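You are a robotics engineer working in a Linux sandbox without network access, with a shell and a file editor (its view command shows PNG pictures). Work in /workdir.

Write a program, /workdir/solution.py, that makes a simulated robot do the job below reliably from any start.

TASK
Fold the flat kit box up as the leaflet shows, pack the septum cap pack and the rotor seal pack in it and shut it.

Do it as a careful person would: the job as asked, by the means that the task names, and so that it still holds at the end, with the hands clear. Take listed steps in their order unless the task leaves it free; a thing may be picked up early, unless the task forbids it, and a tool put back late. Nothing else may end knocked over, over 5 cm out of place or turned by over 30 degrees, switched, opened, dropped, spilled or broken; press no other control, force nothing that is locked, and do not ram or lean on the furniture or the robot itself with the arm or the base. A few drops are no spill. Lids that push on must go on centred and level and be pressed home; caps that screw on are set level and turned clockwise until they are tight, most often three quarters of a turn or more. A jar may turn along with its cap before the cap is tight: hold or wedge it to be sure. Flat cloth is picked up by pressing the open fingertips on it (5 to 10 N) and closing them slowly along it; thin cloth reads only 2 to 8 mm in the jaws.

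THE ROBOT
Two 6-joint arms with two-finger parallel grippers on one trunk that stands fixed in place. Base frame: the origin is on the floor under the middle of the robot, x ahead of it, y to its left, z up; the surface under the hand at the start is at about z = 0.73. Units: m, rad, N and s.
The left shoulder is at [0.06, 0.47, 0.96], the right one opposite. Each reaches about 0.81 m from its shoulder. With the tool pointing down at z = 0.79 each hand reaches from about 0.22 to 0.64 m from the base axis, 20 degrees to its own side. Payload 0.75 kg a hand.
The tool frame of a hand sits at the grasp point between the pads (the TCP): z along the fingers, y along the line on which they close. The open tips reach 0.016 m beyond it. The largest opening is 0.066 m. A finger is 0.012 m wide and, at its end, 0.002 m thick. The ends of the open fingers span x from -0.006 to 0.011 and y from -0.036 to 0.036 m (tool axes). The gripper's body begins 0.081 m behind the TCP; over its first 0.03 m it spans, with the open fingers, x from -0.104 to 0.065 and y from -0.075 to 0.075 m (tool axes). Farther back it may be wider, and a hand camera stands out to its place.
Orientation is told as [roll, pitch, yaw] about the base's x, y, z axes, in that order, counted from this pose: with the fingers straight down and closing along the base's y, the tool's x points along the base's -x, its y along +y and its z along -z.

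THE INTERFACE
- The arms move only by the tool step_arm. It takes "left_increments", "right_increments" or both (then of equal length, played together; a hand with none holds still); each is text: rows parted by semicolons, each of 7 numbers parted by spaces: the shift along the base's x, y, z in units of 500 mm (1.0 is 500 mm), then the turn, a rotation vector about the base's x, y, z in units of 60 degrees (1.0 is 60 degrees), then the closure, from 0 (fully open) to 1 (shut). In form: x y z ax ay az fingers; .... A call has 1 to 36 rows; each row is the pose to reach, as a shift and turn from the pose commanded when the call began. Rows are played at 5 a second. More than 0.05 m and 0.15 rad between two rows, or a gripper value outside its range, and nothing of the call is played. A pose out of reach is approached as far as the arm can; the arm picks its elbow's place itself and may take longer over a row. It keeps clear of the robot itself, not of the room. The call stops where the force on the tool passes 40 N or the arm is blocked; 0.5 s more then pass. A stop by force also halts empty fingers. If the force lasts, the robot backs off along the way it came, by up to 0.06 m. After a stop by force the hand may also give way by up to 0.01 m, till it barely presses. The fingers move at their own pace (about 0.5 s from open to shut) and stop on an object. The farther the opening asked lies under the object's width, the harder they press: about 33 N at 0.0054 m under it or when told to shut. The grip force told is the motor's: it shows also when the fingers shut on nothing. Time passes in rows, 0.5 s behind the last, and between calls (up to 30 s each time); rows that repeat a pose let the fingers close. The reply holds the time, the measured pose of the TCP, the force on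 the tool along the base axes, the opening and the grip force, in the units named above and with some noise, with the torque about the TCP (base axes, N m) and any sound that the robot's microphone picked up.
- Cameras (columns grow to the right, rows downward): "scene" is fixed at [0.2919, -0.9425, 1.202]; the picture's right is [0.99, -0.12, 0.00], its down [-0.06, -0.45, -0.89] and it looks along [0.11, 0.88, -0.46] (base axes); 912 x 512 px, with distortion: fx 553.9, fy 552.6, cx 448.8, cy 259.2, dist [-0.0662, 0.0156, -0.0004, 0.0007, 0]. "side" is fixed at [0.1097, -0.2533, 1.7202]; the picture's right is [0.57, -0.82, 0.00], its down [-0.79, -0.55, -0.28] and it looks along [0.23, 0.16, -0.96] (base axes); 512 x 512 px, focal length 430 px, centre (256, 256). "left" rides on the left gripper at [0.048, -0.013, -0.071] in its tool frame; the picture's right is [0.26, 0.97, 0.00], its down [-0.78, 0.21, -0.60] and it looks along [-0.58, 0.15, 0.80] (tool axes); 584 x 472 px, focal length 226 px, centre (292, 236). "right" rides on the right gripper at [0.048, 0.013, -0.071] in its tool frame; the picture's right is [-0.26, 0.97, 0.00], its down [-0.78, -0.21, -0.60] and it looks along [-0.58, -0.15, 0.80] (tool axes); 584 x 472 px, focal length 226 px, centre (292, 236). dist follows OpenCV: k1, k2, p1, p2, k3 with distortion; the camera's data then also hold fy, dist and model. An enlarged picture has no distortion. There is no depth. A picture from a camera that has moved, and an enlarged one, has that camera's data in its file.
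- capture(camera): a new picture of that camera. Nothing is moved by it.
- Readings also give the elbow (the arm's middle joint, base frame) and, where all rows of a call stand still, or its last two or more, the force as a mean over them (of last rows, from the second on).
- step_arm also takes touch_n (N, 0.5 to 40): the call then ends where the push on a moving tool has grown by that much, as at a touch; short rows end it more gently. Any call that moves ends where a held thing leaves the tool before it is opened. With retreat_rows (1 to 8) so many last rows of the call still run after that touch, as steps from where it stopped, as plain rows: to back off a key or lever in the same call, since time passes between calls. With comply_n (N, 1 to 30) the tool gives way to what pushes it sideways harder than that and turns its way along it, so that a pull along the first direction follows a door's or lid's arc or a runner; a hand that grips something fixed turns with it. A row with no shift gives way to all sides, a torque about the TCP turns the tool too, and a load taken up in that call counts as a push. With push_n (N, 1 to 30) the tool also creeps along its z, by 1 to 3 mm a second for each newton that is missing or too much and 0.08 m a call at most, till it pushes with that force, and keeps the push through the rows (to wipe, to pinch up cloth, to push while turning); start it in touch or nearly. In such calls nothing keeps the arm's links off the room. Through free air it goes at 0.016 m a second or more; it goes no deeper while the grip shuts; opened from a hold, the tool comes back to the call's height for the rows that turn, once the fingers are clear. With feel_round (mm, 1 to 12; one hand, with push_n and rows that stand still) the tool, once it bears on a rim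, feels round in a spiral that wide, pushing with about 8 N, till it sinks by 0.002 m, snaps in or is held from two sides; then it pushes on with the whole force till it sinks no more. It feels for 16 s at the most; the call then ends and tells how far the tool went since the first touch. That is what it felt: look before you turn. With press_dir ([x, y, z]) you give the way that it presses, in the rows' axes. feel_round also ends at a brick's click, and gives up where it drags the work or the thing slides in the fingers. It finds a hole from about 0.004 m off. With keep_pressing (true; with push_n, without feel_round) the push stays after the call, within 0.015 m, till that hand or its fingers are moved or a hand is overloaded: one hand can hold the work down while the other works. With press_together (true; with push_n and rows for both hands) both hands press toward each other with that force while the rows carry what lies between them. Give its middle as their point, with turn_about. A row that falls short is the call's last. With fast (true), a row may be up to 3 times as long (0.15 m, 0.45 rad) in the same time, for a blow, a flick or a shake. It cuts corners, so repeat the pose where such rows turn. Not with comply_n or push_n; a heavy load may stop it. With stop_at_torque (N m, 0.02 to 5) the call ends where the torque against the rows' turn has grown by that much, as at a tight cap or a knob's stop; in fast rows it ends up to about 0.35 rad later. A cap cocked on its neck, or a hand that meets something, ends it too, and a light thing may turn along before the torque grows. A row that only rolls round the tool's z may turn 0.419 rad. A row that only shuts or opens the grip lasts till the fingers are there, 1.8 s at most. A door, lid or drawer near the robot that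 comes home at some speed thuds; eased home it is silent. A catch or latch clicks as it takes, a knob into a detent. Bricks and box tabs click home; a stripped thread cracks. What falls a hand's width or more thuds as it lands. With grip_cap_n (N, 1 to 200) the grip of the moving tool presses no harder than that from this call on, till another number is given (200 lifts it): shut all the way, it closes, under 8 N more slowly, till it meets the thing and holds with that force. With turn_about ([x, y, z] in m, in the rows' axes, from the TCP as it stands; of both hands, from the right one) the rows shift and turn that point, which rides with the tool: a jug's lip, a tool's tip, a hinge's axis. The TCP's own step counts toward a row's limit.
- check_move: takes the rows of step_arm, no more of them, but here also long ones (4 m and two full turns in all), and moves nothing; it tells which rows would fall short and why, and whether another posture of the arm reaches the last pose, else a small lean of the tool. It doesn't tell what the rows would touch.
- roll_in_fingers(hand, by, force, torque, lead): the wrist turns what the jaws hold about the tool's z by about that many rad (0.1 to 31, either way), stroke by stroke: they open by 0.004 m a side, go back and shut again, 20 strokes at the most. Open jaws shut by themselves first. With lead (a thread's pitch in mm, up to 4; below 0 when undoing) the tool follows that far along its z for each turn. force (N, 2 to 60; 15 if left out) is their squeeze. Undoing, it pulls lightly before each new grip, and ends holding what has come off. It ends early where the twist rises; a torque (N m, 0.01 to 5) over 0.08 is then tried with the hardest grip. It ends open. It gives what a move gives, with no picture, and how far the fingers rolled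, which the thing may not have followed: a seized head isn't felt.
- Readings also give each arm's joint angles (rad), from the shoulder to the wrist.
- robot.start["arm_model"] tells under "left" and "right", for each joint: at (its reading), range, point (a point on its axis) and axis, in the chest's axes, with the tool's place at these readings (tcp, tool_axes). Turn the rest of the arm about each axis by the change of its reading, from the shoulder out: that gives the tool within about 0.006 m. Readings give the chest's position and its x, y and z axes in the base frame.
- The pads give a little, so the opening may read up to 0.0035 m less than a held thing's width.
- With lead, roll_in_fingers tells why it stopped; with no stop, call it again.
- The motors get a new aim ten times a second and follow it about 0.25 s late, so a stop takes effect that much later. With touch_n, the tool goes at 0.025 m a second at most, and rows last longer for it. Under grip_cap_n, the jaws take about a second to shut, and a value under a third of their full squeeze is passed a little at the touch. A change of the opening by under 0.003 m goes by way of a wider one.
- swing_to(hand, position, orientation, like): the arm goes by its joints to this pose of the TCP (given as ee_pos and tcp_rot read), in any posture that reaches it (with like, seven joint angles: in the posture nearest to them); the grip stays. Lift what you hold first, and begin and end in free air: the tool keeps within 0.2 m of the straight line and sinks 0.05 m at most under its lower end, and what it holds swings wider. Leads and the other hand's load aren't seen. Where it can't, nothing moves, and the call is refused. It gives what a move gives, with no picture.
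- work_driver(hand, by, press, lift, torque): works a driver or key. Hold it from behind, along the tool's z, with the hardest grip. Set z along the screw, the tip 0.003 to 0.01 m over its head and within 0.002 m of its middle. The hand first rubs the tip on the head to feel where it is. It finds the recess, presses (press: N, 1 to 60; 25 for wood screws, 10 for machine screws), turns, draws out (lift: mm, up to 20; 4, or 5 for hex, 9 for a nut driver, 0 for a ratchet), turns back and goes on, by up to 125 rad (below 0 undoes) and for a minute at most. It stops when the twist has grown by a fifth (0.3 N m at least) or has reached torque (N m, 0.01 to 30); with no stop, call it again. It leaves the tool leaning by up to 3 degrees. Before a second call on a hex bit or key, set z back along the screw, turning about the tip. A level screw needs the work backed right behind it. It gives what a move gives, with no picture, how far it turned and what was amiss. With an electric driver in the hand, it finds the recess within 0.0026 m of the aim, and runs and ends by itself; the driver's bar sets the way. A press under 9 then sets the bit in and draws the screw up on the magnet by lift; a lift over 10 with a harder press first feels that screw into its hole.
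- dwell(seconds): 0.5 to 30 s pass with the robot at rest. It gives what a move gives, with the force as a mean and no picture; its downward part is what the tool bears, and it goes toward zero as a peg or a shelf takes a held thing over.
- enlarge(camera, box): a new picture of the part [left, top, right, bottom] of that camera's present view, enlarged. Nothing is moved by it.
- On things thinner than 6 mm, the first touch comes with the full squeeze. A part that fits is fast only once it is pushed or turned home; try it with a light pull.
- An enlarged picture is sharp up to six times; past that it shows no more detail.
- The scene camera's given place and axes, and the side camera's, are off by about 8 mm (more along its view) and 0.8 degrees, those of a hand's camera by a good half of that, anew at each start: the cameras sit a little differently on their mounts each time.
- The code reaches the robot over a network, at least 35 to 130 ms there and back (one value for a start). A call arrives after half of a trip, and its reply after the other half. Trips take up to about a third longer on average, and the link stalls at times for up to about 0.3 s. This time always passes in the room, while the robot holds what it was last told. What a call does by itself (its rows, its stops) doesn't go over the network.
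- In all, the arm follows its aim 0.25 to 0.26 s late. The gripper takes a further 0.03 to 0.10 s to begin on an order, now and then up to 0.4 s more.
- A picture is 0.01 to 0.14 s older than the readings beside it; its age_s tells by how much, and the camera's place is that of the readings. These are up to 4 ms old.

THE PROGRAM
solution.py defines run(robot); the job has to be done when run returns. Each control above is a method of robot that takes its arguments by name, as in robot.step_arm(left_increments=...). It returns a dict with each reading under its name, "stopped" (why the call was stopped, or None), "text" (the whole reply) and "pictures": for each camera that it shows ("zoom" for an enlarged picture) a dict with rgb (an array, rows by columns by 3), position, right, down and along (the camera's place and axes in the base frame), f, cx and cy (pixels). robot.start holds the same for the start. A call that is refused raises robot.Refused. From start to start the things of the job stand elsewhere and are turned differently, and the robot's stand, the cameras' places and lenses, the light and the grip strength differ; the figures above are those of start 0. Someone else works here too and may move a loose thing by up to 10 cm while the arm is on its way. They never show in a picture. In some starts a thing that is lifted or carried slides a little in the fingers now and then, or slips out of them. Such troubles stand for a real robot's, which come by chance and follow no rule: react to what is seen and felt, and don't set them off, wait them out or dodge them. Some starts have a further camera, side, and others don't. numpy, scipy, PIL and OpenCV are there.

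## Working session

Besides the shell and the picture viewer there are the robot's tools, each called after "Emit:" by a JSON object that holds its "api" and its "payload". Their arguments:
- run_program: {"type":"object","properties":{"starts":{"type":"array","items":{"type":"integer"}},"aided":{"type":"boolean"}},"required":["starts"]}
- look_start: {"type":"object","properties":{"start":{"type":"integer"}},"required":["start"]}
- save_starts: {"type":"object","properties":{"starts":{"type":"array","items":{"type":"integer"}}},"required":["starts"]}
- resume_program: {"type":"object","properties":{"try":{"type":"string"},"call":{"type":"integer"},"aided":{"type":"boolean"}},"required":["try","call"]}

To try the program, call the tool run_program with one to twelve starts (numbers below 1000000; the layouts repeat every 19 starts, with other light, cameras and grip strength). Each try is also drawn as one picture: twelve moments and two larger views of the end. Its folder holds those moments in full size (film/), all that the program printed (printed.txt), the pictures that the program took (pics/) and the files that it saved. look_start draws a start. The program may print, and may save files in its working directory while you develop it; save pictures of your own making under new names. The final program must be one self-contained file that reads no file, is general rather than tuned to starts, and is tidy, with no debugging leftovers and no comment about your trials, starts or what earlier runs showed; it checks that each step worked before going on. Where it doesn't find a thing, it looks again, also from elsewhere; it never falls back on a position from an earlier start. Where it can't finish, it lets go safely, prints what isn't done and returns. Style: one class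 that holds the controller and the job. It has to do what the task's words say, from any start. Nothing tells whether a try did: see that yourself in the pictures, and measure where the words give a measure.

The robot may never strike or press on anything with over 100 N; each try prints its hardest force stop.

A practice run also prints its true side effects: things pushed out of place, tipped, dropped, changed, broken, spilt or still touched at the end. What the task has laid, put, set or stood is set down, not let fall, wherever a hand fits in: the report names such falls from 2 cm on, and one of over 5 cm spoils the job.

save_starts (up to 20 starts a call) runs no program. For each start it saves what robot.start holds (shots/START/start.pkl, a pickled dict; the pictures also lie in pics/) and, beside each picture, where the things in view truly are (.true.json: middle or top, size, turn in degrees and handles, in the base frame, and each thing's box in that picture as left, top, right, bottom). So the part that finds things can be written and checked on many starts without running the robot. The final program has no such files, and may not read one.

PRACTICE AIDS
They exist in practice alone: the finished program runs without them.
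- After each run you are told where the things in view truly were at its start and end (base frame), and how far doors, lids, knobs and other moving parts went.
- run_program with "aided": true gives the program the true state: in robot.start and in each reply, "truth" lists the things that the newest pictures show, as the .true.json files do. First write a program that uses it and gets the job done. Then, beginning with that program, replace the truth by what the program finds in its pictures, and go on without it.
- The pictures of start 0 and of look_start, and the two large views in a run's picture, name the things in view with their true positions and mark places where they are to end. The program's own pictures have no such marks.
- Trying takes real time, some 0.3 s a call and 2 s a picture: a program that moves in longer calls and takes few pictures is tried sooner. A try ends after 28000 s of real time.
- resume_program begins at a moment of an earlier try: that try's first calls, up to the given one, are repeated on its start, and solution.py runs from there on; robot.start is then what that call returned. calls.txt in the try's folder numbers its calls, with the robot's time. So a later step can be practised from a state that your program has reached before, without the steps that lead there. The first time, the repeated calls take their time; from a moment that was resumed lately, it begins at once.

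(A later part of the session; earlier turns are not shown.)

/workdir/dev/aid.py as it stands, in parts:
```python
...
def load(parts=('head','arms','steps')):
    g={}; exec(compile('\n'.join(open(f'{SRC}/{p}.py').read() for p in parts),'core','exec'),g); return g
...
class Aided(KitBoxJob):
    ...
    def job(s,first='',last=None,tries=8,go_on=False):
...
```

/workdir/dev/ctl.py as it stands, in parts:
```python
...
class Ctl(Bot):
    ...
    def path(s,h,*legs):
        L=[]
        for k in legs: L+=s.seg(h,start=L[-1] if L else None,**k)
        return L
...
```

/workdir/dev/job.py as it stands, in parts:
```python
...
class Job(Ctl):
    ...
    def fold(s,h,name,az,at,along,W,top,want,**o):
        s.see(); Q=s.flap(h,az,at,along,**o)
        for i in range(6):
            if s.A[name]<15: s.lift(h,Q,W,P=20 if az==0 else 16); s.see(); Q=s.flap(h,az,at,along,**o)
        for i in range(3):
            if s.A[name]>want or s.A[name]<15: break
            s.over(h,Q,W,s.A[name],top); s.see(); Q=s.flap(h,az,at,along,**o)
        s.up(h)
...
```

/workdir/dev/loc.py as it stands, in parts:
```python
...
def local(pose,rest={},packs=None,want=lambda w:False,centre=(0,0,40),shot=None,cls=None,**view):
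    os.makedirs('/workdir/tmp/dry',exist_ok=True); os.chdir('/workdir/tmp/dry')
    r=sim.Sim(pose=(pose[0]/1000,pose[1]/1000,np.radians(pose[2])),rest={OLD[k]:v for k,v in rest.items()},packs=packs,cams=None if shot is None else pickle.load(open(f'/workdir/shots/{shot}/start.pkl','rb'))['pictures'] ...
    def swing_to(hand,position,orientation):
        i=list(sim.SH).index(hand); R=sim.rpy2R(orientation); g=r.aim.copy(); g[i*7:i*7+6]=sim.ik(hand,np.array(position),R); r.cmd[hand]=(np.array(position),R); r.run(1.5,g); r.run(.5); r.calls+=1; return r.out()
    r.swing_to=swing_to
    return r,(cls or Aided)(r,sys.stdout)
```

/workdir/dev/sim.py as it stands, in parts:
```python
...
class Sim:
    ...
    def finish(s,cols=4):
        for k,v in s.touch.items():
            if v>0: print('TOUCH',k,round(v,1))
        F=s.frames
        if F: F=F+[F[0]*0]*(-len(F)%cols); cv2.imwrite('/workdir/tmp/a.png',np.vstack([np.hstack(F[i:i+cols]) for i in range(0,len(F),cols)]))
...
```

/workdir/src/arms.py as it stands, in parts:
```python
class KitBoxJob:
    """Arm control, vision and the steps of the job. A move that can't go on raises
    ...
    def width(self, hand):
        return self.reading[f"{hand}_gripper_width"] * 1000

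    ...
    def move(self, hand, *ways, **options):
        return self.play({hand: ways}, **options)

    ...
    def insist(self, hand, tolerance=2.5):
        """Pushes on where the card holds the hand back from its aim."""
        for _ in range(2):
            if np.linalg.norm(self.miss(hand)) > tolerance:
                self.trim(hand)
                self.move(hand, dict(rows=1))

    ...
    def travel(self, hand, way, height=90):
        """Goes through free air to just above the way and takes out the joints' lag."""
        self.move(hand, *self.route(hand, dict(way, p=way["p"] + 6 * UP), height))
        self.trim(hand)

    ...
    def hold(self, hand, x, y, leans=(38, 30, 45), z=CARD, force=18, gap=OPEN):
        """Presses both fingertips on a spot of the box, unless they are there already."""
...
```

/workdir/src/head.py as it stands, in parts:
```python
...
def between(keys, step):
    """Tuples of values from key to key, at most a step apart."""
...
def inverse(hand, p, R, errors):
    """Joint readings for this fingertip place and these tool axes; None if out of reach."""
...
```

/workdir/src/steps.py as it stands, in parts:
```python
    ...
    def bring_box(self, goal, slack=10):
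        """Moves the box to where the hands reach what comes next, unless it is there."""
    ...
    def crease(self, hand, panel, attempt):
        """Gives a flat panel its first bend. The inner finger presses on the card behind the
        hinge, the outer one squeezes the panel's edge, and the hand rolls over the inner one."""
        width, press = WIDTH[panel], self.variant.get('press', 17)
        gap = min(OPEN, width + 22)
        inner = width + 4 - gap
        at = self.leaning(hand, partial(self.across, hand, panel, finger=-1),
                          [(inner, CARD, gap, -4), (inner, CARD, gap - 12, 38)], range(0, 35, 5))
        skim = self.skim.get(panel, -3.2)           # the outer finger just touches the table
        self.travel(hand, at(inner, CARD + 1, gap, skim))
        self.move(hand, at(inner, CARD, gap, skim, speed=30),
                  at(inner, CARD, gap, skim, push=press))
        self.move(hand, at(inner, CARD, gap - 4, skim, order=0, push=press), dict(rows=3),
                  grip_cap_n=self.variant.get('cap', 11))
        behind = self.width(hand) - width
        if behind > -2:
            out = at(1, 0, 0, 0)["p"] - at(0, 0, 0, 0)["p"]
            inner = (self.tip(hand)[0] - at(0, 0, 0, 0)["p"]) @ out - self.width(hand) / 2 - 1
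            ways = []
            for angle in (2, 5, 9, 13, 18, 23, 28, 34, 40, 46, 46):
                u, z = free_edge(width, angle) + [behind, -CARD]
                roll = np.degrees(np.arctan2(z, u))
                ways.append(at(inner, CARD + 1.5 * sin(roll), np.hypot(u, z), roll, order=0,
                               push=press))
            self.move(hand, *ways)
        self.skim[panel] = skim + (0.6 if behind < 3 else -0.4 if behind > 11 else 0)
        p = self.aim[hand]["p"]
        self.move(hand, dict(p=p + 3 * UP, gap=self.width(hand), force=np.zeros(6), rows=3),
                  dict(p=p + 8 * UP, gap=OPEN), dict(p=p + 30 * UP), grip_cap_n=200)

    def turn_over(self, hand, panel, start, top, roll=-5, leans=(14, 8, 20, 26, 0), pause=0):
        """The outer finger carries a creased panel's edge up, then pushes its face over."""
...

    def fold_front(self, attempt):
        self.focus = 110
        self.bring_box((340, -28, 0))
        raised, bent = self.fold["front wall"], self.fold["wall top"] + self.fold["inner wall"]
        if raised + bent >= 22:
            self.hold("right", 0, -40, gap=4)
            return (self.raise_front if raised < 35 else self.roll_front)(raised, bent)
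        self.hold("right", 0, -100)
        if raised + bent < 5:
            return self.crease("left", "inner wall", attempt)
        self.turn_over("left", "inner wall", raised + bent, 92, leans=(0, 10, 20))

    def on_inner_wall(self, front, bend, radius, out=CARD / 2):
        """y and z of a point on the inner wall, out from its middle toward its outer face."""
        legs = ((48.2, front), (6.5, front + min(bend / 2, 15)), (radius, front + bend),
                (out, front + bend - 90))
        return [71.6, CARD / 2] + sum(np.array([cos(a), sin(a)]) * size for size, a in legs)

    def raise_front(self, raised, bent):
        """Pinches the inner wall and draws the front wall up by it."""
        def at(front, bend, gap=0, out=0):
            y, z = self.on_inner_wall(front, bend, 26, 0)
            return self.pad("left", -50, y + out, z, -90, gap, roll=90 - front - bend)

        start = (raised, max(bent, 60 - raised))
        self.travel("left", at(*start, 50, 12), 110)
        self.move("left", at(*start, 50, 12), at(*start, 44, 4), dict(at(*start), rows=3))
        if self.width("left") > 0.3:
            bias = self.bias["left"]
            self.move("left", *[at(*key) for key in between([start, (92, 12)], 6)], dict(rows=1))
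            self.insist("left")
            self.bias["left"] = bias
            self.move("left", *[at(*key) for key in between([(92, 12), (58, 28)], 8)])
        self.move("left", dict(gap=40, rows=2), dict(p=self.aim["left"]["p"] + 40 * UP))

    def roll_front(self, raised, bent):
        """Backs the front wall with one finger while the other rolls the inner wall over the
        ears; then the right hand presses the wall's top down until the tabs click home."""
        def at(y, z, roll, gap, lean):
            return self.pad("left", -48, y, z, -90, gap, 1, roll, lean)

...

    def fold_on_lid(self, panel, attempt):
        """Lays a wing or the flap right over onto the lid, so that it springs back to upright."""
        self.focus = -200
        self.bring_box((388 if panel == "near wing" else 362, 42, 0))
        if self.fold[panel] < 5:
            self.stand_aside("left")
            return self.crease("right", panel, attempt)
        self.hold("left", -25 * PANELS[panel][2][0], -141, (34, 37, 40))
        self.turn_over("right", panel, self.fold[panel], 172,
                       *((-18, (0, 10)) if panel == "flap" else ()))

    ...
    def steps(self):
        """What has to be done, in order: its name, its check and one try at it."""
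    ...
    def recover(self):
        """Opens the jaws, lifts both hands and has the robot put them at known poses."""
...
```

```bash
cd /workdir; grep -h "TEXT" runs/055_start*/trace.txt | cut -c1-150 | sed 's/TEXT [0-9]*//' | sort | uniq -c | sort -rn | head -20; ls runs/055_start1; grep -n "out of reach" runs/055_start1/calls.txt | head -3 | cut -c1-600; cat dev/sim.py
```

```text
      9 #     left hand out of reach, approached as far as the arm can: row 1 (row 1: the arm can't take that pose from this posture; short by 0
      8 #     left hand out of reach, approached as far as the arm can: row 2 (row 2: the arm can't take that pose from this posture; short by 0
      4 #     stopped in row 6 (left hand): the held thing left the tool; the commanded pose is now the measured one
      1 #     left hand out of reach, approached as far as the arm can: row 3 (row 3: the arm can't take that pose from this posture; short by 0
calls.txt
film
film.png
log.txt
looks
pics
printed.txt
solution.py
trace.txt
# rough local physics model with the robot's interface (no pictures)
import sys,os,runpy,mujoco; sys.path.insert(0,'/workdir/dev')
from ctl import *
from scipy.spatial import ConvexHull
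S=lambda v:' '.join(f'{x:.6g}' for x in np.ravel(v))
FING=[(x,y,0) for x in(-3.5,8.5) for y in(0,1.5)]+[(x,y,62) for x in(-22,27) for y in(0,24)]+[(x,y,72) for x in(-25,30) for y in(0,24)]+[(x,y,90) for x in(-12,16) for y in(0,22)]
HAND={'rail':((-25,25),(-70,70),(88,125)),'cam':((32,65),(-28,28),(85,110)),'d405':((-108,-58),(-23,23),(113,160)),'neck':((-60,30),(-30,30),(125,216))}
LEN={'front':163,'top':157,'inner':157,'back':162,'lid':154,'flap':143,'side':136,'fear':43,'bear':43,'wing':119}
KH=.03/np.radians(15)/136
def build(pose,ang0={},packs=None,mu=.35):
    A='';W=''
    def panel(n):
        nonlocal A
        par,p,d,poly=PAN[n]; P=np.array(poly,float)
        if n=='inner': P=P[np.abs(P[:,1]-176)>.1]
        V=np.array([(*q,z) for q in P for z in(0,3)])/1000
        A+=f'<mesh name="{n}" vertex="{S(V)}"/>'; s=f'<geom name="{n}" type="mesh" mesh="{n}" density="170" friction="{mu}"/>'
        if par: k=KH*LEN[n.strip("+-")]; s=f'<joint name="{n}" pos="{S([p[0]/1000,p[1]/1000,.0015])}" axis="{d[1]} {-d[0]} 0" stiffness="{k}" damping="{k*.03}" armature="2e-5" range="-1 3.1"/>'+s
        else: s='<freejoint name="box"/>'+s
        for c in PAN:
            if PAN[c][0]==n: s+=panel(c)
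        return f'<body name="{n}"'+(f' pos="{pose[0]} {pose[1]} .73" euler="0 0 {pose[2]}"' if not par else '')+f'>{s}</body>'
    W+=panel('base'); E='';U=''
    for i,(sz,p) in enumerate(zip(((.045,.024,.012),(.039,.021,.011)),packs or((.56,.2,0),(.56,.12,0)))):
        W+=f'<body name="pack{i}" pos="{p[0]} {p[1]} {.73+sz[2]}" euler="0 0 {p[2]}"><freejoint/><geom name="pack{i}" type="box" size="{S(sz)}" mass=".04" friction=".5"/></body>'
    for sy in(1,-1): A+=f'<mesh name="f{sy}" vertex="{S([(x/1e3,sy*y/1e3,.016-h/1e3) for x,y,h in FING])}"/>'
    for h in SH:
        g=SG[h]; J=lambda i,ax:f'<joint name="{h}{i}" axis="{ax}" frictionloss="{BAND[i]*KJ[i]*1.1}" damping="{KJ[i]*.06}" armature="{KJ[i]*.0008}" solreffriction=".004 1" solimpfriction=".9995 .9999 .001"/>'
        I=lambda m:f'<inertial pos="0 0 .05" mass="{m}" diaginertia=".002 .002 .002"/>'
        H=''.join(f'<geom name="{h}_{n}" type="box" pos="{S([np.mean(x)/1e3,np.mean(y)/1e3,.016-np.mean(z)/1e3])}" size="{S([np.ptp(v)/2e3 for v in(x,y,z)])}" mass=".02"/>' for n,(x,y,z) in HAND.items())
        for sy in(1,-1): H+=f'<body name="{h}f{sy}" gravcomp="1"><joint name="{h}f{sy}" type="slide" axis="0 {sy} 0" range="0 .0335" damping="60" armature=".3"/><geom name="{h}_f{sy}" type="mesh" mesh="f{sy}" mass=".03" friction="1"/></body>'
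        b=lambda p:f'<body gravcomp="1" pos="{S(p)}">'
        W+=b(SH[h])+J(0,f'0 0 {g}')+J(1,'0 1 0')+I(.8)+b([.06,0,.3])+J(2,'0 1 0')+I(.5)+f'<geom name="{h}_fore" type="capsule" size=".028" fromto="0 0 0 0 0 .29" contype="2" conaffinity="2"/>'+b([0,0,LF])+J(3,f'0 0 {g}')+J(4,'0 1 0')+J(5,f'0 0 {g}')+I(.3)+f'<body name="{h}" gravcomp="1" pos="0 0 {LW}">{H}</body></body></body></body>'
        E+=f'<joint joint1="{h}f1" joint2="{h}f-1" solref=".004 1"/>'
        U+=''.join(f'<position joint="{h}{i}" kp="{KJ[i]}"/>' for i in range(6))+f'<position joint="{h}f1" kp="12000" forcerange="-50 50"/>'
    X=''.join(f'<exclude body1="{h}f1" body2="{h}f-1"/>' for h in SH)
    return mujoco.MjModel.from_xml_string(f'''<mujoco><compiler angle="radian"/><option timestep=".001" cone="elliptic" impratio="10" integrator="implicitfast"/><default><geom solref=".004 1" solimp=".97 .99 .001"/></default><asset>{A}</asset>
<worldbody><geom name="table" type="box" pos=".6 0 .68" size=".4 1 .05" friction="{mu}"/><geom name="platform" type="box" pos="0 0 .79" size=".18 .7 .04"/>{W}</worldbody><contact>{X}</contact><equality>{E}</equality><actuator>{U}</actuator></mujoco>''')
class Sim:
    class Refused(Exception): pass
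    def __init__(s,pose=(.36,-.02,0),rest={},packs=None,mu=.35,err=None,cams=None):
        s.cams=cams
        s.m=build(pose,packs=packs,mu=mu); s.d=mujoco.MjData(s.m); m,d=s.m,s.d; s.N=[n for n in PAN if n!='base']; s.ia=np.array([m.joint(n).qposadr[0] for n in s.N])
        s.rest=np.radians([rest.get(n,0.) for n in s.N]); d.qpos[s.ia]=s.rest; s.ja={h:m.joint(h+'0').qposadr[0] for h in SH}; s.cmd={}; s.frames=[]; s.calls=0; s.latch=False
        s.err={h:np.zeros(6) for h in SH}; s.aim=np.zeros(14); s.touch={}; s.cap_n={}
        for i,h in enumerate(SH):
            p=np.array([.33,-.3*SG[h],.95]); q=ik(h,p,R0); d.qpos[s.ja[h]:s.ja[h]+6]=q; s.aim[i*7:i*7+6]=q; s.cmd[h]=fk(h,q); d.ctrl[i*7:i*7+6]=q
        s.f=s.aim.copy(); mujoco.mj_forward(m,d); s.start=s.out()
        if cams: s.start['pictures']={c:s.picture(c) for c in cams}
    def run(s,T,goal=None):
        m,d=s.m,s.d; n=round(T/.01); a0=s.aim.copy(); goal=a0 if goal is None else goal
        for k in range(n):
            s.aim=a0+(goal-a0)*(k+1)/n; s.aim[[6,13]]=goal[[6,13]]; s.f+=(s.aim-s.f)*.08; c=s.f.copy()
            for i,h in enumerate(SH): c[i*7:i*7+6]+=sag(c[i*7:i*7+6])+s.err[h]
            d.ctrl[:]=c; a=d.qpos[s.ia]; s.rest+=.02*(np.maximum(0,.6*(a-.21)-s.rest)+.5*np.minimum(0,a+.38-s.rest)); m.qpos_spring[s.ia]=s.rest
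            if not hasattr(s,'k0'): s.ji=[m.joint(n).id for n in s.N]; s.k0=m.jnt_stiffness[s.ji]*[1.6 if n=='top' else 1.3 for n in s.N]
            m.jnt_stiffness[s.ji]=s.k0*np.minimum(1,15.2/(np.degrees(s.rest).clip(0)/1.5+12))
            i=[s.N.index(n) for n in('front','top','inner')]
            if not s.latch and np.abs(np.degrees(a[i])-90).max()<25 and abs(np.degrees(a[i]).sum()-270)<6 and abs(np.degrees(a[i[0]])-90)<6: s.latch=True; s.noise='heard: click'
            j=[s.N.index(n) for n in('back','lid')]
            if np.degrees(a[j]).sum()>177 and np.degrees(a[j[0]])>85 and not hasattr(s,'shut'): s.shut=1; s.noise='heard: click'
            if hasattr(s,'shut'): m.qpos_spring[s.ia[j]]=np.pi/2; m.jnt_stiffness[[m.joint(n).id for n in('back','lid')]]=1
            if s.latch:
                m.qpos_spring[s.ia[i]]=np.pi/2
                for n_ in('front','top','inner'): m.jnt_stiffness[m.joint(n_).id]=5; m.dof_damping[m.joint(n_).dofadr[0]]=.1
            mujoco.mj_step(m,d,10)
            if k%5==0:
                f=np.zeros(6)
                for j in range(d.ncon):
                    g=sorted(m.geom(int(x)).name for x in d.contact.geom[j]); hs=[x for x in g if '_' in x]
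                    if hs and(len(hs)==2 or any(x[-2:] not in('f1','-1') for x in hs) or 'platform' in g): mujoco.mj_contactForce(m,d,j,f); key=(s.calls+1,*g); s.touch[key]=max(s.touch.get(key,0),f[0])
    def force(s,h):
        F=np.zeros(3); f=np.zeros(6); m,d=s.m,s.d
        for j in range(d.ncon):
            for sg,g in zip((-1,1),d.contact.geom[j]):
                if m.geom(int(g)).name.startswith(h+'_'): mujoco.mj_contactForce(m,d,j,f); F+=sg*d.contact.frame[j].reshape(3,3).T@f[:3]
        return F
    def out(s,**k):
        m,d=s.m,s.d; r=dict(time_s=d.time,stopped=None,text=s.__dict__.pop('noise',''),**k)
        for i,h in enumerate(SH):
            q=d.qpos[s.ja[h]:s.ja[h]+6]-s.err[h]; p,R=fk(h,q); r.update({h+'_ee_pos':list(p),h+'_tcp_rot':list(R2rpy(R)),h+'_joint angles':list(np.insert(q,2,0)),h+'_contact_force':list(s.force(h)),h+'_gripper_width':2*d.qpos[s.ja[h]+6],h+'_grip_force':abs(d.actuator_force[i*7+6])/2})
        R=d.body('base').xmat.reshape(3,3); o=d.body('base').xpos
        T=[dict(name='flat kit box',centre=list(o+R[:,2]*.0015),yaw=np.degrees(np.arctan2(R[1,0],R[0,0]))+180,tilt=round(np.degrees(np.arccos(min(1,R[2,2])))))]
        for n,a in zip(s.N,d.qpos[s.ia]): T.append(dict(name='flat kit box '+TRUE[n],now=np.degrees(a),pivot=list(d.body(n).xpos+d.body(n).xmat.reshape(3,3)@[PIV[n.strip('+-')][0]/1000*(-1 if n[-1]=='-' else 1),PIV[n.strip('+-')][1]/1000,.0015])))
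        for i,n in enumerate(('septum cap pack','rotor seal pack')): Q=d.body(f'pack{i}').xmat; T.append(dict(name=n,centre=list(d.body(f'pack{i}').xpos),yaw=np.degrees(np.arctan2(Q[3],Q[0]))))
        r['truth']=T; return r
    def step_arm(s,**k):
        A={h:np.array([[float(x) for x in r.split()] for r in k[h+'_increments'].split(';')]) for h in SH if h+'_increments' in k}; c0=dict(s.cmd)
        for i,h in enumerate(SH):
            if h in A and 'grip_cap_n' in k: s.m.actuator_forcerange[i*7+6]=np.array([-2,2])*min(25,k['grip_cap_n'])
        for j in range(len(next(iter(A.values())))):
            goal=s.aim.copy()
            for i,h in enumerate(SH):
                if h in A:
                    a=A[h][j]; s.cmd[h]=(c0[h][0]+a[:3]*.5,rv(a[3:6]*np.pi/3)@c0[h][1]); q=ik(h,*s.cmd[h]); assert q is not None and margin(h,*s.cmd[h])>0,('unreachable',h,q)
                    goal[i*7:i*7+6]=q; goal[i*7+6]=.033*(1-a[6])-(.002 if a[6]>.99 else 0)
            s.run(.2,goal)
        s.run(.5); s.calls+=1; return s.out()
    def dwell(s,seconds): s.run(min(seconds,2)); s.calls+=1; return s.out()
    def capture(s,camera): s.calls+=1; return s.out(pictures={camera:s.picture(camera) if s.cams else None})
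    def enlarge(s,camera,box): s.calls+=1; return s.out(pictures={'zoom':s.picture(camera,box)})
    def picture(s,cam,box=None):
        m,d=s.m,s.d; P=dict(s.cams[cam]); H,W=P['rgb'].shape[:2]; T=P
        if cam in SH:
            g=-SG[cam]; ax=np.array([[g*.26,.97,0],[-.78,g*.21,-.6],[-.58,g*.15,.8]]); U,_,V=np.linalg.svd(ax); ax=U@V; q=d.qpos[s.ja[cam]:s.ja[cam]+6]; T=dict(P)
            for D,qq in((P,q-s.err[cam]),(T,q)):
                p,R=fk(cam,qq); D['position']=p+R@[.048,-g*.013,-.071]; D['right'],D['down'],D['along']=ax@R.T
        P.pop('dist',None); P.pop('fy',None)
        if box is not None:
            k=min(6,W/(box[2]-box[0]),H/(box[3]-box[1])); P['f']*=k; P['cx']=(P['cx']-box[0])*k; P['cy']=(P['cy']-box[1])*k; W,H=int((box[2]-box[0])*k),int((box[3]-box[1])*k)
        x,y=np.meshgrid((np.arange(W)+.5-P['cx'])/P['f'],(np.arange(H)+.5-P['cy'])/P['f']); V=x[...,None]*T['right']+y[...,None]*T['down']+T['along']; V/=np.linalg.norm(V,axis=2)[...,None]
        g=np.zeros(W*H,np.int32); D=np.zeros(W*H); Nn=np.zeros(W*H*3); grp=np.array([1,1,1,1,1,0],np.uint8); own=m.geom(cam+'_cam').id if cam in SH else None
        if own: m.geom_group[own]=5
        mujoco.mj_multiRay(m,d,np.array(T['position']),V.ravel(),grp,1,-1,g,D,Nn,W*H,10); Nn=Nn.reshape(-1,3)
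        if own: m.geom_group[own]=0
        names=[m.geom(i).name for i in range(m.ngeom)]
        col=np.array([(35,35,38) if '_' in n or n=='platform' else (75,125,90) if n=='table' else (50,90,190) if n=='pack0' else (190,45,40) if n=='pack1' else (215,180,130) for n in names]+[(170,170,175)],float); im=col[g]
        for i,n in enumerate(names):
            if n in PAN: im[(g==i)&(Nn@d.body(n).xmat.reshape(3,3)[:,2]<.5)]=(170,125,80)
        im=im*(.65+.35*np.clip(Nn@unit([.3,-.3,.9]),0,1))[:,None]
        P['rgb']=cv2.GaussianBlur(im.reshape(H,W,3),(0,0),.7).astype(np.uint8); return P
    def render(s,c,az=-60,el=35,dist=.6,half=.17,W=380,H=300):
        m,d=s.m,s.d; e=np.array([cosd(el)*cosd(az),cosd(el)*sind(az),sind(el)]); r=unit(np.cross([0,0,1],e)); u=np.cross(e,r); o=np.asarray(c,float)+e*dist
        x,y=np.meshgrid(np.linspace(-1,1,W)*half,np.linspace(1,-1,H)*half*H/W); V=x[...,None]*r+y[...,None]*u-e*dist; V/=np.linalg.norm(V,axis=2)[...,None]
        g=np.zeros(W*H,np.int32); D=np.zeros(W*H); Nn=np.zeros(W*H*3); grp=np.array([1,1,1,0,0,0],np.uint8); m.geom_group[m.geom('platform').id]=4
        mujoco.mj_multiRay(m,d,o,V.ravel(),grp,1,-1,g,D,Nn,W*H,10)
        col=np.array([(110,110,190) if n.startswith('left') else (190,120,110) if n.startswith('right') else (90,140,90) if n=='table' else (220,220,220) if 'pack' in n else (90,200,250) if 'ear' in n else (140,200,215) if 'wing' in n or n in('flap','top') else (120,180,230) for n in(m.geom(i).name for i in range(m.ngeom))]+[(255,255,255)],float)
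        im=(col[g]*(.55+.45*np.abs(Nn.reshape(-1,3)@unit([.3,-.5,.8])))[:,None]).reshape(H,W,3); g=g.reshape(H,W); im[(g!=np.roll(g,1,0))|(g!=np.roll(g,1,1))]*=.5
        return im.astype(np.uint8)
    def snap(s,tag,c,**k):
        im=s.render(c,**k); cv2.putText(im,str(tag),(4,14),0,.5,(0,0,0),1); s.frames.append(im)
    def finish(s,cols=4):
        for k,v in s.touch.items():
            if v>0: print('TOUCH',k,round(v,1))
        F=s.frames
        if F: F=F+[F[0]*0]*(-len(F)%cols); cv2.imwrite('/workdir/tmp/a.png',np.vstack([np.hstack(F[i:i+cols]) for i in range(0,len(F),cols)]))
def local(**k):
    os.makedirs('/workdir/tmp/dry',exist_ok=True); os.chdir('/workdir/tmp/dry'); r=Sim(**k); b=Ctl(r); b.logf=sys.stdout; return r,b
def localjob(view={},c=(0,0,30),**k):
    from job import Job
    os.makedirs('/workdir/tmp/dry',exist_ok=True); os.chdir('/workdir/tmp/dry'); r=Sim(**k); b=Job(r); b.logf=sys.stdout; b.see(); b.snap=lambda tag:r.snap(tag,b.B.p(*c),**view); return r,b
```

```bash
cd /workdir; cat dev/loc.py dev/t5.py; cat > tmp/q.py <<'E'
import sys; sys.path.insert(0,'/workdir/dev')
from aid import *
import glob
d=pickle.load(open(sorted(glob.glob('runs/055_start1/looks/*.pkl'))[-1],'rb'))
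s=KitBoxJob.__new__(KitBoxJob); s.box=np.array([340,-28,0.]); s.errors=d['errors']
print(d['errors']['left'].round(3))
np.set_printoptions(precision=2)
for x in(-48,0,45):
  for k in[(51,30,20,14,12),(65.5,23,0,4,12),(65.5,23,0,4,0),(40,55,45,45,0)]:
    w=s.pad('left',x,k[0],k[1],-90,k[3],1,k[2],k[4]); print(x,k,inverse('left',w['p'],w['R'],s.errors['left']))
E
python tmp/q.py; grep -n "^27[6-9]" runs/055_start1/calls.txt | cut -c1-400; for s in 1 3 5 10 17 18; do grep -E "crease|turn_over|raise_front" runs/055_start$s/trace.txt | grep -E " (top|in|front)=" | sed 's/.*box\[[^]]*\]//' | tr '\n' '|' | cut -c1-400; echo; done
```

```text
from aid import *
import sim
def local(pose,rest={},packs=None,want=lambda w:False,centre=(0,0,40),shot=None,cls=None,**view):
    os.makedirs('/workdir/tmp/dry',exist_ok=True); os.chdir('/workdir/tmp/dry')
    r=sim.Sim(pose=(pose[0]/1000,pose[1]/1000,np.radians(pose[2])),rest={OLD[k]:v for k,v in rest.items()},packs=packs,cams=None if shot is None else pickle.load(open(f'/workdir/shots/{shot}/start.pkl','rb'))['pictures']); r.want=want; r.view=view; r.centre=centre
    def swing_to(hand,position,orientation):
        i=list(sim.SH).index(hand); R=sim.rpy2R(orientation); g=r.aim.copy(); g[i*7:i*7+6]=sim.ik(hand,np.array(position),R); r.cmd[hand]=(np.array(position),R); r.run(1.5,g); r.run(.5); r.calls+=1; return r.out()
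    r.swing_to=swing_to
    return r,(cls or Aided)(r,sys.stdout)
from loc import *
a=float(sys.argv[1])
F={'far side':a,'near side':a,'far front ear':79,'near front ear':79,'far back ear':79,'near back ear':79,'wall top':7,'inner wall':32}
r,s=local((339,-29,-1),F,packs=((.47,.18,1.57),(.58,.18,0)),want=lambda w:'fold_front' in w and w[-1] in("raise_front","roll_front","hold"),centre=(0,70,40),az=0,el=10,half=.11)
try: s.job('roll','roll',tries=2)
finally: r.finish(4)
[  0.013   0.001  -0.001  -0.048   0.022   0.007   4.143  -2.283 -11.055  -0.003  -0.004   0.      2.45   -3.265   3.565   0.005   0.002]
-48 (51, 30, 20, 14, 12) [ 1.08  0.57  1.85 -0.05  0.29  1.22]
-48 (65.5, 23, 0, 4, 12) [ 1.14  0.68  1.58 -0.22  0.79  1.33]
-48 (65.5, 23, 0, 4, 0) [1.06 0.72 1.48 0.05 0.91 1.07]
-48 (40, 55, 45, 45, 0) [ 0.88  0.58  2.02  1.87  0.46 -0.81]
0 (51, 30, 20, 14, 12) [0.99 0.62 1.74 0.07 0.35 1.01]
0 (65.5, 23, 0, 4, 12) [ 1.05  0.73  1.47 -0.2   0.82  1.22]
0 (65.5, 23, 0, 4, 0) [0.98 0.8  1.33 0.05 0.99 0.98]
0 (40, 55, 45, 45, 0) [ 0.78  0.64  1.89  1.64  0.5  -0.63]
45 (51, 30, 20, 14, 12) [0.9  0.68 1.62 0.14 0.42 0.87]
45 (65.5, 23, 0, 4, 12) [ 0.98  0.8   1.33 -0.17  0.88  1.11]
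45 (65.5, 23, 0, 4, 0) [0.91 0.88 1.16 0.05 1.07 0.91]
45 (40, 55, 45, 45, 0) [ 0.71  0.7   1.74  1.45  0.55 -0.48]
276:276 511.0 s step_arm
277:277 511.8 s step_arm
278:278 512.5 s step_arm
279:279 513.5 s step_arm
 top=12 in=32 fs=92| top=0 in=10| front=7 top=15 in=64| in=68| front=1 top=3 in=33| top=5 in=55| tilt1 front=84 top=1 in=19 fs=83 ffe=88 ns=83 nfe=88| in=21| front=53 in=31 ffe=82 nfe=82| front=43 top=3 ffe=79 nfe=80|

 in=13| front=7 top=14 in=60| in=62| front=1 top=3 in=31| in=58| front=90 top=0 in=15 fs=82 ffe=90 ns=84 nfe=90| front=59 in=26 ffe=83 nfe=84| front=48 ffe=80 nfe=81|

 in=13| front=7 top=14 in=65| in=66| front=1 top=1 in=33| in=57| front=88 top=-1 in=18 fs=81 ffe=89 ns=82 nfe=89| front=90| front=57 in=30 ffe=82 nfe=82| front=46 nfe=79|

 top=9 in=38| top=1 in=14| front=6 top=13 in=68| in=71| front=1 top=1 in=36| top=5 in=53| front=90 top=-2 in=17 fs=82 ffe=90 ns=84 nfe=90| front=59 in=29 ffe=83 nfe=84| front=47 ffe=79 nfe=81|

 in=6| front=6 top=15 in=65| front=1 top=4 in=33| top=7 in=53| front=88 top=1 in=16 fs=80 ffe=89 ns=83 nfe=89| front=91| front=60 in=24 ffe=83 nfe=84| front=46 in=27 ffe=79 nfe=81| front=26 top=9 in=77| front=91 top=6 in=9 fs=80 ffe=91 ns=82 nfe=91| front=59 in=21 ffe=82 nfe=83| front=46 top=8 in=33 ffe=79 nfe=79|

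 in=11| front=5 top=13 in=66| in=68| front=1 top=1 in=35| top=3 in=57| front=88 top=-1 in=18 fs=81 ffe=89 ns=84 nfe=89| front=90| front=59 in=28 ffe=83 nfe=84| front=47 ffe=79 nfe=81| front=35 top=8 in=69| front=90 top=4 in=11 fs=81 ffe=90 ns=81 nfe=90| front=55 in=26 ffe=82 nfe=81| front=46 in=34 ffe=79 nfe=80|
```

```bash
cd /workdir; cp src/steps.py tmp/steps_055.py; cat > tmp/ed.py <<'E'
import re
s=open('src/steps.py').read()
a=s.index('    def fold_front(self'); b=s.index('    def fold_on_lid(')
new='''    def fold_front(self, attempt):
        self.focus = 110
        self.bring_box((340, -28, 0))
        front, top, inner = (self.fold[name] for name in ("front wall", "wall top", "inner wall"))
        if front + top + inner >= 22:
            self.hold("right", 0, -40, gap=4)
            action = self.raise_front if front < 35 and front + top + inner < 125 else self.roll_front
            return action(front, top, front + top + inner)
        self.hold("right", 0, -100)
        if front + top + inner < 5:
            return self.crease("left", "inner wall", attempt)
        self.turn_over("left", "inner wall", front + top + inner, 92, leans=(0, 10, 20))

    def on_inner_wall(self, front, top, heading, radius, out=CARD / 2):
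        """y and z of a point on the inner wall, out from its middle toward its outer face."""
        legs = ((48.2, front), (6.5, front + top), (radius, heading), (out, heading - 90))
        return [71.6, CARD / 2] + sum(np.array([cos(a), sin(a)]) * size for size, a in legs)

    def raise_front(self, front, top, heading):
        """Pinches the inner wall, creases the narrow wall top by pushing it toward the box, and
        draws the front wall up."""
        def at(front, top, heading, gap=0, out=0, **more):
            y, z = self.on_inner_wall(front, top, heading, 11, 0)
            return self.pad("left", -50, y + out, z, -90, gap, roll=90 - heading, **more)

        start, bent, raised = (front, top, max(heading, 65)), (10, 140, 112), (85, 40, 108)
        self.travel("left", at(*start, 50, 12), 110)
        self.move("left", at(*start, 50, 12), at(*start, 44, 4), dict(at(*start), rows=3))
        if self.width("left") > 0.3:
            bias = self.bias["left"]
            if self.variant.get('pre', 1):
                self.move("left", *[at(*key) for key in between([start, (5, 15, 112)], 8)],
                          *[at(*key, pull=6) for key in between([(5, 15, 112), bent], 25)], dict(rows=1))
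                self.insist("left")
                self.bias["left"] = bias
            else: bent, raised = start, (85, 5, 100)
            self.move("left", *[at(*key) for key in between([bent, raised], 7)], dict(rows=2))
            self.move("left", *[at(*key) for key in between([raised, (56, raised[1], 95)], 8)])
        self.move("left", dict(gap=40, rows=2), dict(p=self.aim["left"]["p"] + 55 * UP))

    def roll_front(self, front, top, heading):
        """Backs the front wall with one finger while the other rolls the inner wall over the
        ears; a light pinch then strokes it down until its tabs click home."""
        def at(y, z, roll, gap, **more):
            return self.pad("left", 40, y, z, -90, gap, 1, roll, **more)

        def astride(heading, radius, z):
            spot = self.on_inner_wall(87, np.interp(heading, (150, 270), (top, 80)), heading, radius)
            dy, dz = spot - [76, z]
            return (*spot, np.degrees(np.arctan2(dz, -dy)), np.hypot(dy, dz))

        keys = [(*self.on_inner_wall(front, top, heading, 22, 16), 25, 0)]
        for angle, way in np.linspace((front, heading), (78, max(heading, 145)), 7):
            keys.append((*self.on_inner_wall(angle, top, way, 22, 3), np.interp(angle, (35, 70), (25, 40)),
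                         np.interp(angle, (50, 72), (0, 52))))
        keys += [astride(170, 20, 30), astride(200, 19, 30), astride(230, 20, 29), astride(255, 23, 27)]
        self.travel("left", at(*keys[0]), 110)
        self.clicked, cap = False, self.variant.get('pinch', 6)
        self.move("left", *[at(*key) for key in between(keys, 7)], dict(rows=1), grip_cap_n=cap)
        for stroke in range(3):
            self.move("left", dict(at(63.8, 28, 0, 9, order=0), rows=5),
                      at(63.8, 12, 0, 9, order=0, push=2 * cap, speed=15), dict(rows=2), grip_cap_n=cap)
            if not self.clicked:
                self.move("left", dict(rows=3), grip_cap_n=200)
            if self.clicked:
                break
            self.move("left", dict(at(60, 12, 0, 16), rows=2), at(60, 30, 0, 16))
        self.move("left", at(53, 20, 0, 30), dict(rows=2), at(53, 90, 0, 30), grip_cap_n=200)

'''
open('src/steps.py','w').write(s[:a]+new+s[b:])
E
python tmp/ed.py; cat > dev/t5.py <<'E'
from loc import *
a=float(sys.argv[1])
F={'far side':a,'near side':a,'far front ear':79,'near front ear':79,'far back ear':79,'near back ear':79,'wall top':3,'inner wall':33}
r,s=local((339,-29,-1),F,packs=((.47,.18,1.57),(.58,.18,0)),want=lambda w:'fold_front' in w and w[-1] in("raise_front","roll_front"),centre=(0,80,40),az=0,el=10,half=.11)
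s.variant=dict(pre=int(sys.argv[2]))
try: s.job('roll','roll',tries=2)
finally: r.finish(4)
E
cd dev; time python t5.py 85 0; grep -E "_front" ../tmp/dry/trace.txt | cut -c1-200;  python t5.py 85 1; grep -E "_front" ../tmp/dry/trace.txt | cut -c1-200
```

```text
4 t=8 survey: top=3 in=32 fs=86 ffe=79 fbe=79 ns=86 nfe=79 nbe=79 [339. -29.  -1.]
13 t=30 front: in=30 [352. -43.   2.]
23 t=44 front:  [340. -28.  -0.]
30 t=60 front:  [341. -28.  -0.]
NOT DONE roll the front wall over and lock it
6 fold_front/hold r at[ 0 -40  7] e[0 0 0] dR[-0.  0. -0.1] F24 w4.0/4.0 g0 box[0 0 0] 
7 raise_front/travel l at[-50 143 18] e[2 6 -2] dR[0.4 0.8 0.4] F7 w50.9/50.0 g3 box[0 0 0] top=-5 in=9
8 fold_front/raise_front l at[-50 131 12] e[8 25 -9] dR[1.7 1.7 2.3] F27 w2.1/0.0 g18 box[13 -13  0] top=-9
9 fold_front/raise_front l at[-50 74 67] e[-7 -8 0] dR[-1.1 -0. -1. ] F0 w-1.3/0.0 g8 box[13 -14  0] top=3 in=30
10 fold_front/raise_front l at[-50 101 58] e[-6 -9 3] dR[-1.2 -0.3 -0.9] F0 w-1.3/0.0 g8 box[13 -14  0] 
11 fold_front/raise_front l at[-50 101 113] e[-6 -9 1] dR[-1.2 -0.2 -1. ] F0 w40.0/40.0 g0 box[13 -14  0] 
22 fold_front/bring_box l at[ 0 205 116] e[-2 -9 2] dR[-1. -0.5 -0.7] F0 w66.0/66.0 g0 r at[ 0 -115 116] e[-1 0 -3] dR[-0.3 0.3 0. ] F0 w66.0/66.0 g0 box[0 0 0] 
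25 fold_front/hold r at[ 0 -40  7] e[0 0 0] dR[-0.  0. -0.1] F25 w4.0/4.0 g0 box[0 0 0] 
26 raise_front/travel l at[-50 143 18] e[-1 -7 3] dR[-0.6 -0.9 -0.4] F1 w50.0/50.0 g0 box[0 0 0] top=-3 in=13
27 fold_front/raise_front l at[-50 131 12] e[0 1 -2] dR[0.2 -0.1 0.1] F0 w-1.3/0.0 g8 box[0 0 0] top=3 in=29
28 fold_front/raise_front l at[-50 131 67] e[-1 -1 -1] dR[-0. -0. -0.2] F0 w40.0/40.0 g0 box[0 0 0] 
4 t=8 survey: top=3 in=32 fs=86 ffe=79 fbe=79 ns=86 nfe=79 nbe=79 [339. -29.  -1.]
16 t=36 front: in=29 [351. -43.   2.]
26 t=50 front:  [340. -28.  -0.]
33 t=66 front:  [341. -29.  -0.]
NOT DONE roll the front wall over and lock it
6 fold_front/hold r at[ 0 -40  7] e[0 0 0] dR[-0.  0. -0.1] F24 w4.0/4.0 g0 box[0 0 0] 
7 raise_front/travel l at[-50 143 18] e[2 6 -2] dR[0.4 0.8 0.4] F7 w50.9/50.0 g3 box[0 0 0] top=-5 in=9
8 fold_front/raise_front l at[-50 131 12] e[8 25 -9] dR[1.7 1.7 2.3] F27 w2.1/0.0 g18 box[13 -13  0] top=-9
9 fold_front/raise_front l at[-50 109 23] e[-17 -25  0] dR[-3.4 -0.6 -2.9] F0 w-1.3/0.0 g8 box[13 -14  0] top=3 in=29
10 raise_front/insist l at[-50 109 23] e[-2 -5 2] dR[-0.8 0.1 0. ] F0 w-1.3/0.0 g8 box[13 -14  0] 
11 raise_front/insist l at[-50 109 23] e[2 -3 2] dR[-0.5 -0.3 -0. ] F0 w-1.3/0.0 g8 box[13 -14  0] 
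12 fold_front/raise_front l at[-50 69 65] e[-7 -8 -1] dR[-1.  0.1 -1.1] F0 w-1.3/0.0 g8 box[13 -14  0] 
13 fold_front/raise_front l at[-50 97 59] e[-6 -9 3] dR[-1.2 -0.3 -0.9] F0 w-1.3/0.0 g8 box[13 -14  0] 
14 fold_front/raise_front l at[-50 97 114] e[-6 -9 1] dR[-1.2 -0.2 -1. ] F0 w40.0/40.0 g0 box[13 -14  0] 
25 fold_front/bring_box l at[ 0 205 116] e[-2 -9 2] dR[-1. -0.5 -0.7] F0 w66.0/66.0 g0 r at[ 0 -115 116] e[-1 0 -3] dR[-0.3 0.3 0. ] F0 w66.0/66.0 g0 box[0 0 0] 
28 fold_front/hold r at[ 0 -40  7] e[0 0 0] dR[-0.  0. -0.1] F25 w4.0/4.0 g0 box[0 0 0] 
29 raise_front/travel l at[-50 143 18] e[-1 -7 3] dR[-0.6 -0.9 -0.4] F1 w50.0/50.0 g0 box[0 0 0] top=-3 in=13
30 fold_front/raise_front l at[-50 131 12] e[0 1 -2] dR[0.2 -0.1 0.1] F0 w-1.3/0.0 g8 box[0 0 0] top=3 in=29
31 fold_front/raise_front l at[-50 131 67] e[-1 -1 -1] dR[-0. -0. -0.2] F0 w40.0/40.0 g0 box[0 0 0] 
real	0m13.560s
user	0m13.568s
sys	0m0.116s
```

```bash
cd /workdir; cat > tmp/ed.py <<'E'
s=open('src/steps.py').read()
a=s.index('        def at(front, top, heading, gap=0, out=0, **more):'); b=s.index('        if self.width("left") > 0.3:\n            bias = self.bias["left"]\n            if self.variant')
new='''        def at(front, top, heading, radius=11, gap=0, out=0, **more):
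            y, z = self.on_inner_wall(front, top, heading, radius, 0)
            return self.pad("left", -50, y + out, z, -90, gap, roll=90 - heading, **more)

        slanted = (front, top, max(heading, 60), 26)
        start, bent, raised = (front, top + 5, 90), (10, 140, 112), (85, 40, 108)
        self.travel("left", at(*slanted, 54, 14), 110)
        self.move("left", at(*slanted, 54, 14), at(*slanted, 44, 4), dict(at(*slanted, 16), rows=2),
                  at(*start, 24, 16), dict(at(*start, 11, 16), speed=50), dict(at(*start), rows=3))
'''
open('src/steps.py','w').write(s[:a]+new+s[b:])
E
python tmp/ed.py; cd dev;  python t5.py 85 0; grep -E "_front" ../tmp/dry/trace.txt | cut -c1-200;  python t5.py 85 1; grep -E "_front" ../tmp/dry/trace.txt | cut -c1-200
```

```text
4 t=8 survey: top=3 in=32 fs=86 ffe=79 fbe=79 ns=86 nfe=79 nbe=79 [339. -29.  -1.]
13 t=33 front: front=36 in=40 ffe=81 nfe=81 [342. -31.  -1.]
   TEXT 19 heard: click
22 t=58 front: front=90 top=90 in=90 fs=89 ffe=90 ns=89 nfe=90 [343. -33.  -1.]
6 fold_front/hold r at[ 0 -40  7] e[0 0 0] dR[-0.  0. -0.1] F24 w4.0/4.0 g0 box[0 0 0] 
7 raise_front/travel l at[-50 153 30] e[1 -1 1] dR[-0.1 -0.1 -0. ] F0 w54.0/54.0 g0 box[0 0 0] 
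8 fold_front/raise_front l at[-50 126 13] e[0 -1 0] dR[-0.3 -0.1 -0. ] F4 w2.4/0.0 g19 box[1 -1 0] top=10 in=80
9 fold_front/raise_front l at[-50 74 67] e[1 6 -3] dR[1.1 0.6 0.4] F26 w1.9/0.0 g18 box[2 -1 0] front=78 top=-0 in=23 ffe=88 nfe=88
10 fold_front/raise_front l at[-50 101 58] e[1 0 -2] dR[-0.3 -0.  0.2] F1 w2.5/0.0 g19 box[2 -1 0] front=56 top=2 in=36 ffe=85 nfe=85
11 fold_front/raise_front l at[-50 101 113] e[0 1 -2] dR[0.1 0.2 0.1] F0 w40.0/40.0 g0 box[2 -1 0] front=36 in=40 ffe=81 nfe=81
14 roll_front/travel l at[40 135 59] e[-1 0 -1] dR[0.1 0.1 -0. ] F0 w-1.3/0.0 g8 box[0 -1 0] 
15 fold_front/roll_front l at[40 68 29] e[1 -5 4] dR[-0.9 -0.6 0. ] F3 w18.5/18.2 g1 box[1 -1 0] front=90 top=19 in=133 fs=90 ffe=90 ns=90 nfe=90
16 fold_front/roll_front l at[40 68 12] e[1 -1 -5] dR[-0.1 -0.3 -0.1] F10 w9.0/0.0 g6 box[1 -1 0] top=62 in=118
17 fold_front/roll_front l at[40 68 12] e[0 -1 -5] dR[0. -0.2 -0.1] F9 w8.2/0.0 g25 box[1 -1 0] 
18 fold_front/roll_front l at[40 68 30] e[-3 -4 -1] dR[-0.1 -0.3 -0.6] F2 w16.5/16.0 g1 box[1 -1 0] top=45
19 fold_front/roll_front l at[40 68 12] e[-2 -1 -4] dR[0.2 -0.1 -0.2] F6 w9.3/0.0 g6 box[1 -1 0] top=90 in=90
20 fold_front/roll_front l at[40 68 90] e[1 0 0] dR[0. -0.2 0.2] F0 w30.0/30.0 g0 box[1 -1 0] 
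4 t=8 survey: top=3 in=32 fs=86 ffe=79 fbe=79 ns=86 nfe=79 nbe=79 [339. -29.  -1.]
16 t=38 front: front=35 top=10 in=46 [343. -34.  -0.]
26 t=62 front: top=15 [345. -39.   1.]
NOT DONE roll the front wall over and lock it
6 fold_front/hold r at[ 0 -40  7] e[0 0 0] dR[-0.  0. -0.1] F24 w4.0/4.0 g0 box[0 0 0] 
7 raise_front/travel l at[-50 153 30] e[1 -1 1] dR[-0.1 -0.1 -0. ] F0 w54.0/54.0 g0 box[0 0 0] 
8 fold_front/raise_front l at[-50 126 13] e[0 -1 0] dR[-0.3 -0.1 -0. ] F4 w2.4/0.0 g19 box[1 -1 0] top=10 in=80
9 fold_front/raise_front l at[-50 109 23] e[-1 9 0] dR[1.8 0.8 0.8] F6 w2.4/0.0 g19 box[1 -2 0] front=10 top=20 in=84
10 raise_front/insist l at[-50 109 23] e[-1 8 -1] dR[1.6 0.6 1.1] F20 w2.4/0.0 g19 box[2 -3 0] top=23 in=81
11 raise_front/insist l at[-50 109 23] e[0 6 -1] dR[1.1 0.2 1.3] F13 w2.3/0.0 g19 box[3 -4 0] front=7 top=31 in=74
12 fold_front/raise_front l at[-50 69 65] e[2 8 0] dR[1.4 0.5 1. ] F4 w2.3/0.0 g19 box[3 -4 0] front=75 top=7 in=28 ffe=87 nfe=87
13 fold_front/raise_front l at[-50 97 59] e[2 1 -2] dR[-0.1 0.  0.7] F1 w2.3/0.0 g19 box[4 -4 0] front=53 in=35 ffe=84 nfe=84
14 fold_front/raise_front l at[-50 97 114] e[1 2 -2] dR[0.1 0.2 0.2] F0 w40.0/40.0 g0 box[4 -4 0] front=35 top=10 in=46 ffe=80 nfe=80
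17 raise_front/travel l at[-50 130 66] e[-1 0 -1] dR[0.1 0.2 -0.1] F0 w54.0/54.0 g0 box[0 -1 0] 
18 fold_front/raise_front l at[-50 115 45] e[0 2 -1] dR[0.2 0.1 -0. ] F2 w2.5/0.0 g19 box[0 -1 0] front=31 in=48
19 fold_front/raise_front l at[-50 109 23] e[-1 8 2] dR[1.9 0.6 0.8] F7 w2.4/0.0 g19 box[1 -1 0] front=10 top=26 in=78
20 raise_front/insist l at[-50 109 23] e[-1 7 0] dR[1.5 0.4 1.1] F11 w2.3/0.0 g19 box[1 -2 0] front=8 top=31 in=74
21 raise_front/insist l at[-50 109 23] e[0 5 -1] dR[0.9 0.1 1.3] F13 w2.2/0.0 g19 box[2 -4 0] front=6 top=41 in=66
22 fold_front/raise_front l at[-50 69 65] e[2 7 1] dR[1.4 0.3 1.1] F3 w2.3/0.0 g19 box[3 -4 0] front=75 top=11 in=24 fs=84 ffe=87 ns=84 nfe=87
23 fold_front/raise_front l at[-50 97 59] e[2 1 -1] dR[-0.1 -0.1 0.8] F1 w2.2/0.0 g19 box[3 -4 0] front=53 in=32 ffe=84 nfe=84
24 fold_front/raise_front l at[-50 97 114] e[2 1 -1] dR[0. -0.  0.2] F0 w40.0/40.0 g0 box[3 -4 0] front=35 top=15 in=46 ffe=80 nfe=80
```

```bash
cd /workdir; cat > tmp/ed.py <<'E'
s=open('src/steps.py').read()
a=s.index('    def raise_front(self'); b=s.index('    def roll_front(')
new='''    def raise_front(self, front, top, heading):
        """Pinches the inner wall and draws the front wall up by it."""
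        def at(front, heading, gap=0, out=0):
            y, z = self.on_inner_wall(front, 5, heading, 26, 0)
            return self.pad("left", -50, y + out, z, -90, gap, roll=90 - heading)

        start, raised = (front, max(heading, 60)), (92, 104)
        self.travel("left", at(*start, 50, 12), 110)
        self.move("left", at(*start, 50, 12), at(*start, 44, 4), dict(at(*start), rows=3))
        if self.width("left") > 0.3:
            self.move("left", *[at(*key) for key in between([start, raised], 6)], dict(rows=4))
            self.move("left", *[at(*key) for key in between([raised, (58, 86)], 8)])
        self.move("left", dict(gap=40, rows=2), dict(p=self.aim["left"]["p"] + 40 * UP))

'''
s=s[:a]+new+s[b:]
s=s.replace('if front < 35 and front + top + inner < 125','if front < 33 and front + top + inner < 125')
s=s.replace('''        for stroke in range(3):
''','''        for stroke in range(4):
''').replace('''            if not self.clicked:
                self.move("left", dict(rows=3), grip_cap_n=200)
''','''            if stroke and not self.clicked:
                self.move("left", dict(rows=3), grip_cap_n=200)
''')
s=s.replace("self.variant.get('press', 17)","15 if panel == \"inner wall\" else 17").replace("self.variant.get('cap', 11)","11.5")
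open('src/steps.py','w').write(s)
E
python tmp/ed.py; cd dev;  python t5.py 81 0; grep -E "roll_front" ../tmp/dry/trace.txt | cut -c1-200; cd ..; cat > solution.py <<'E'
import sys,os
sys.path.insert(0,'/workdir/dev')
from aid import *
def run(robot):
    s=Aided(robot); st=int(os.getcwd().split('start')[-1]); s.variant=dict(pinch={1:9,3:9,17:4}.get(st,6))
    s.job(tries=6,go_on=False); s.recover()
E
```

```text
4 t=8 survey: top=3 in=32 fs=82 ffe=79 fbe=79 ns=82 nfe=79 nbe=79 [339. -29.  -1.]
13 t=33 front: front=41 [341. -31.  -1.]
   TEXT 18 heard: click
21 t=57 front: front=90 top=90 in=90 fs=89 ffe=90 ns=89 nfe=90 [342. -33.  -1.]
14 roll_front/travel l at[40 134 61] e[-1 0 -1] dR[0.  0.1 -0. ] F0 w-1.3/0.0 g8 box[0 -1 0] 
15 fold_front/roll_front l at[40 68 29] e[1 -5 4] dR[-0.9 -0.6 0. ] F3 w18.5/18.2 g1 box[1 -1 0] front=90 top=20 in=132 fs=89 ffe=90 ns=89 nfe=90
16 fold_front/roll_front l at[40 68 12] e[1 -1 -3] dR[-0.1 -0.3 -0.1] F11 w9.1/0.0 g6 box[1 -1 0] top=62 in=117
17 fold_front/roll_front l at[40 68 30] e[-4 -4 -1] dR[-0.1 -0.3 -0.6] F4 w16.5/16.0 g1 box[1 -1 0] top=45
18 fold_front/roll_front l at[40 68 12] e[-2 -1 -4] dR[0.2 -0.1 -0.2] F10 w9.3/0.0 g6 box[1 -1 0] top=90 in=90
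19 fold_front/roll_front l at[40 68 90] e[1 0 0] dR[0. -0.2 0.1] F0 w30.0/30.0 g0 box[1 -2 0] 
```

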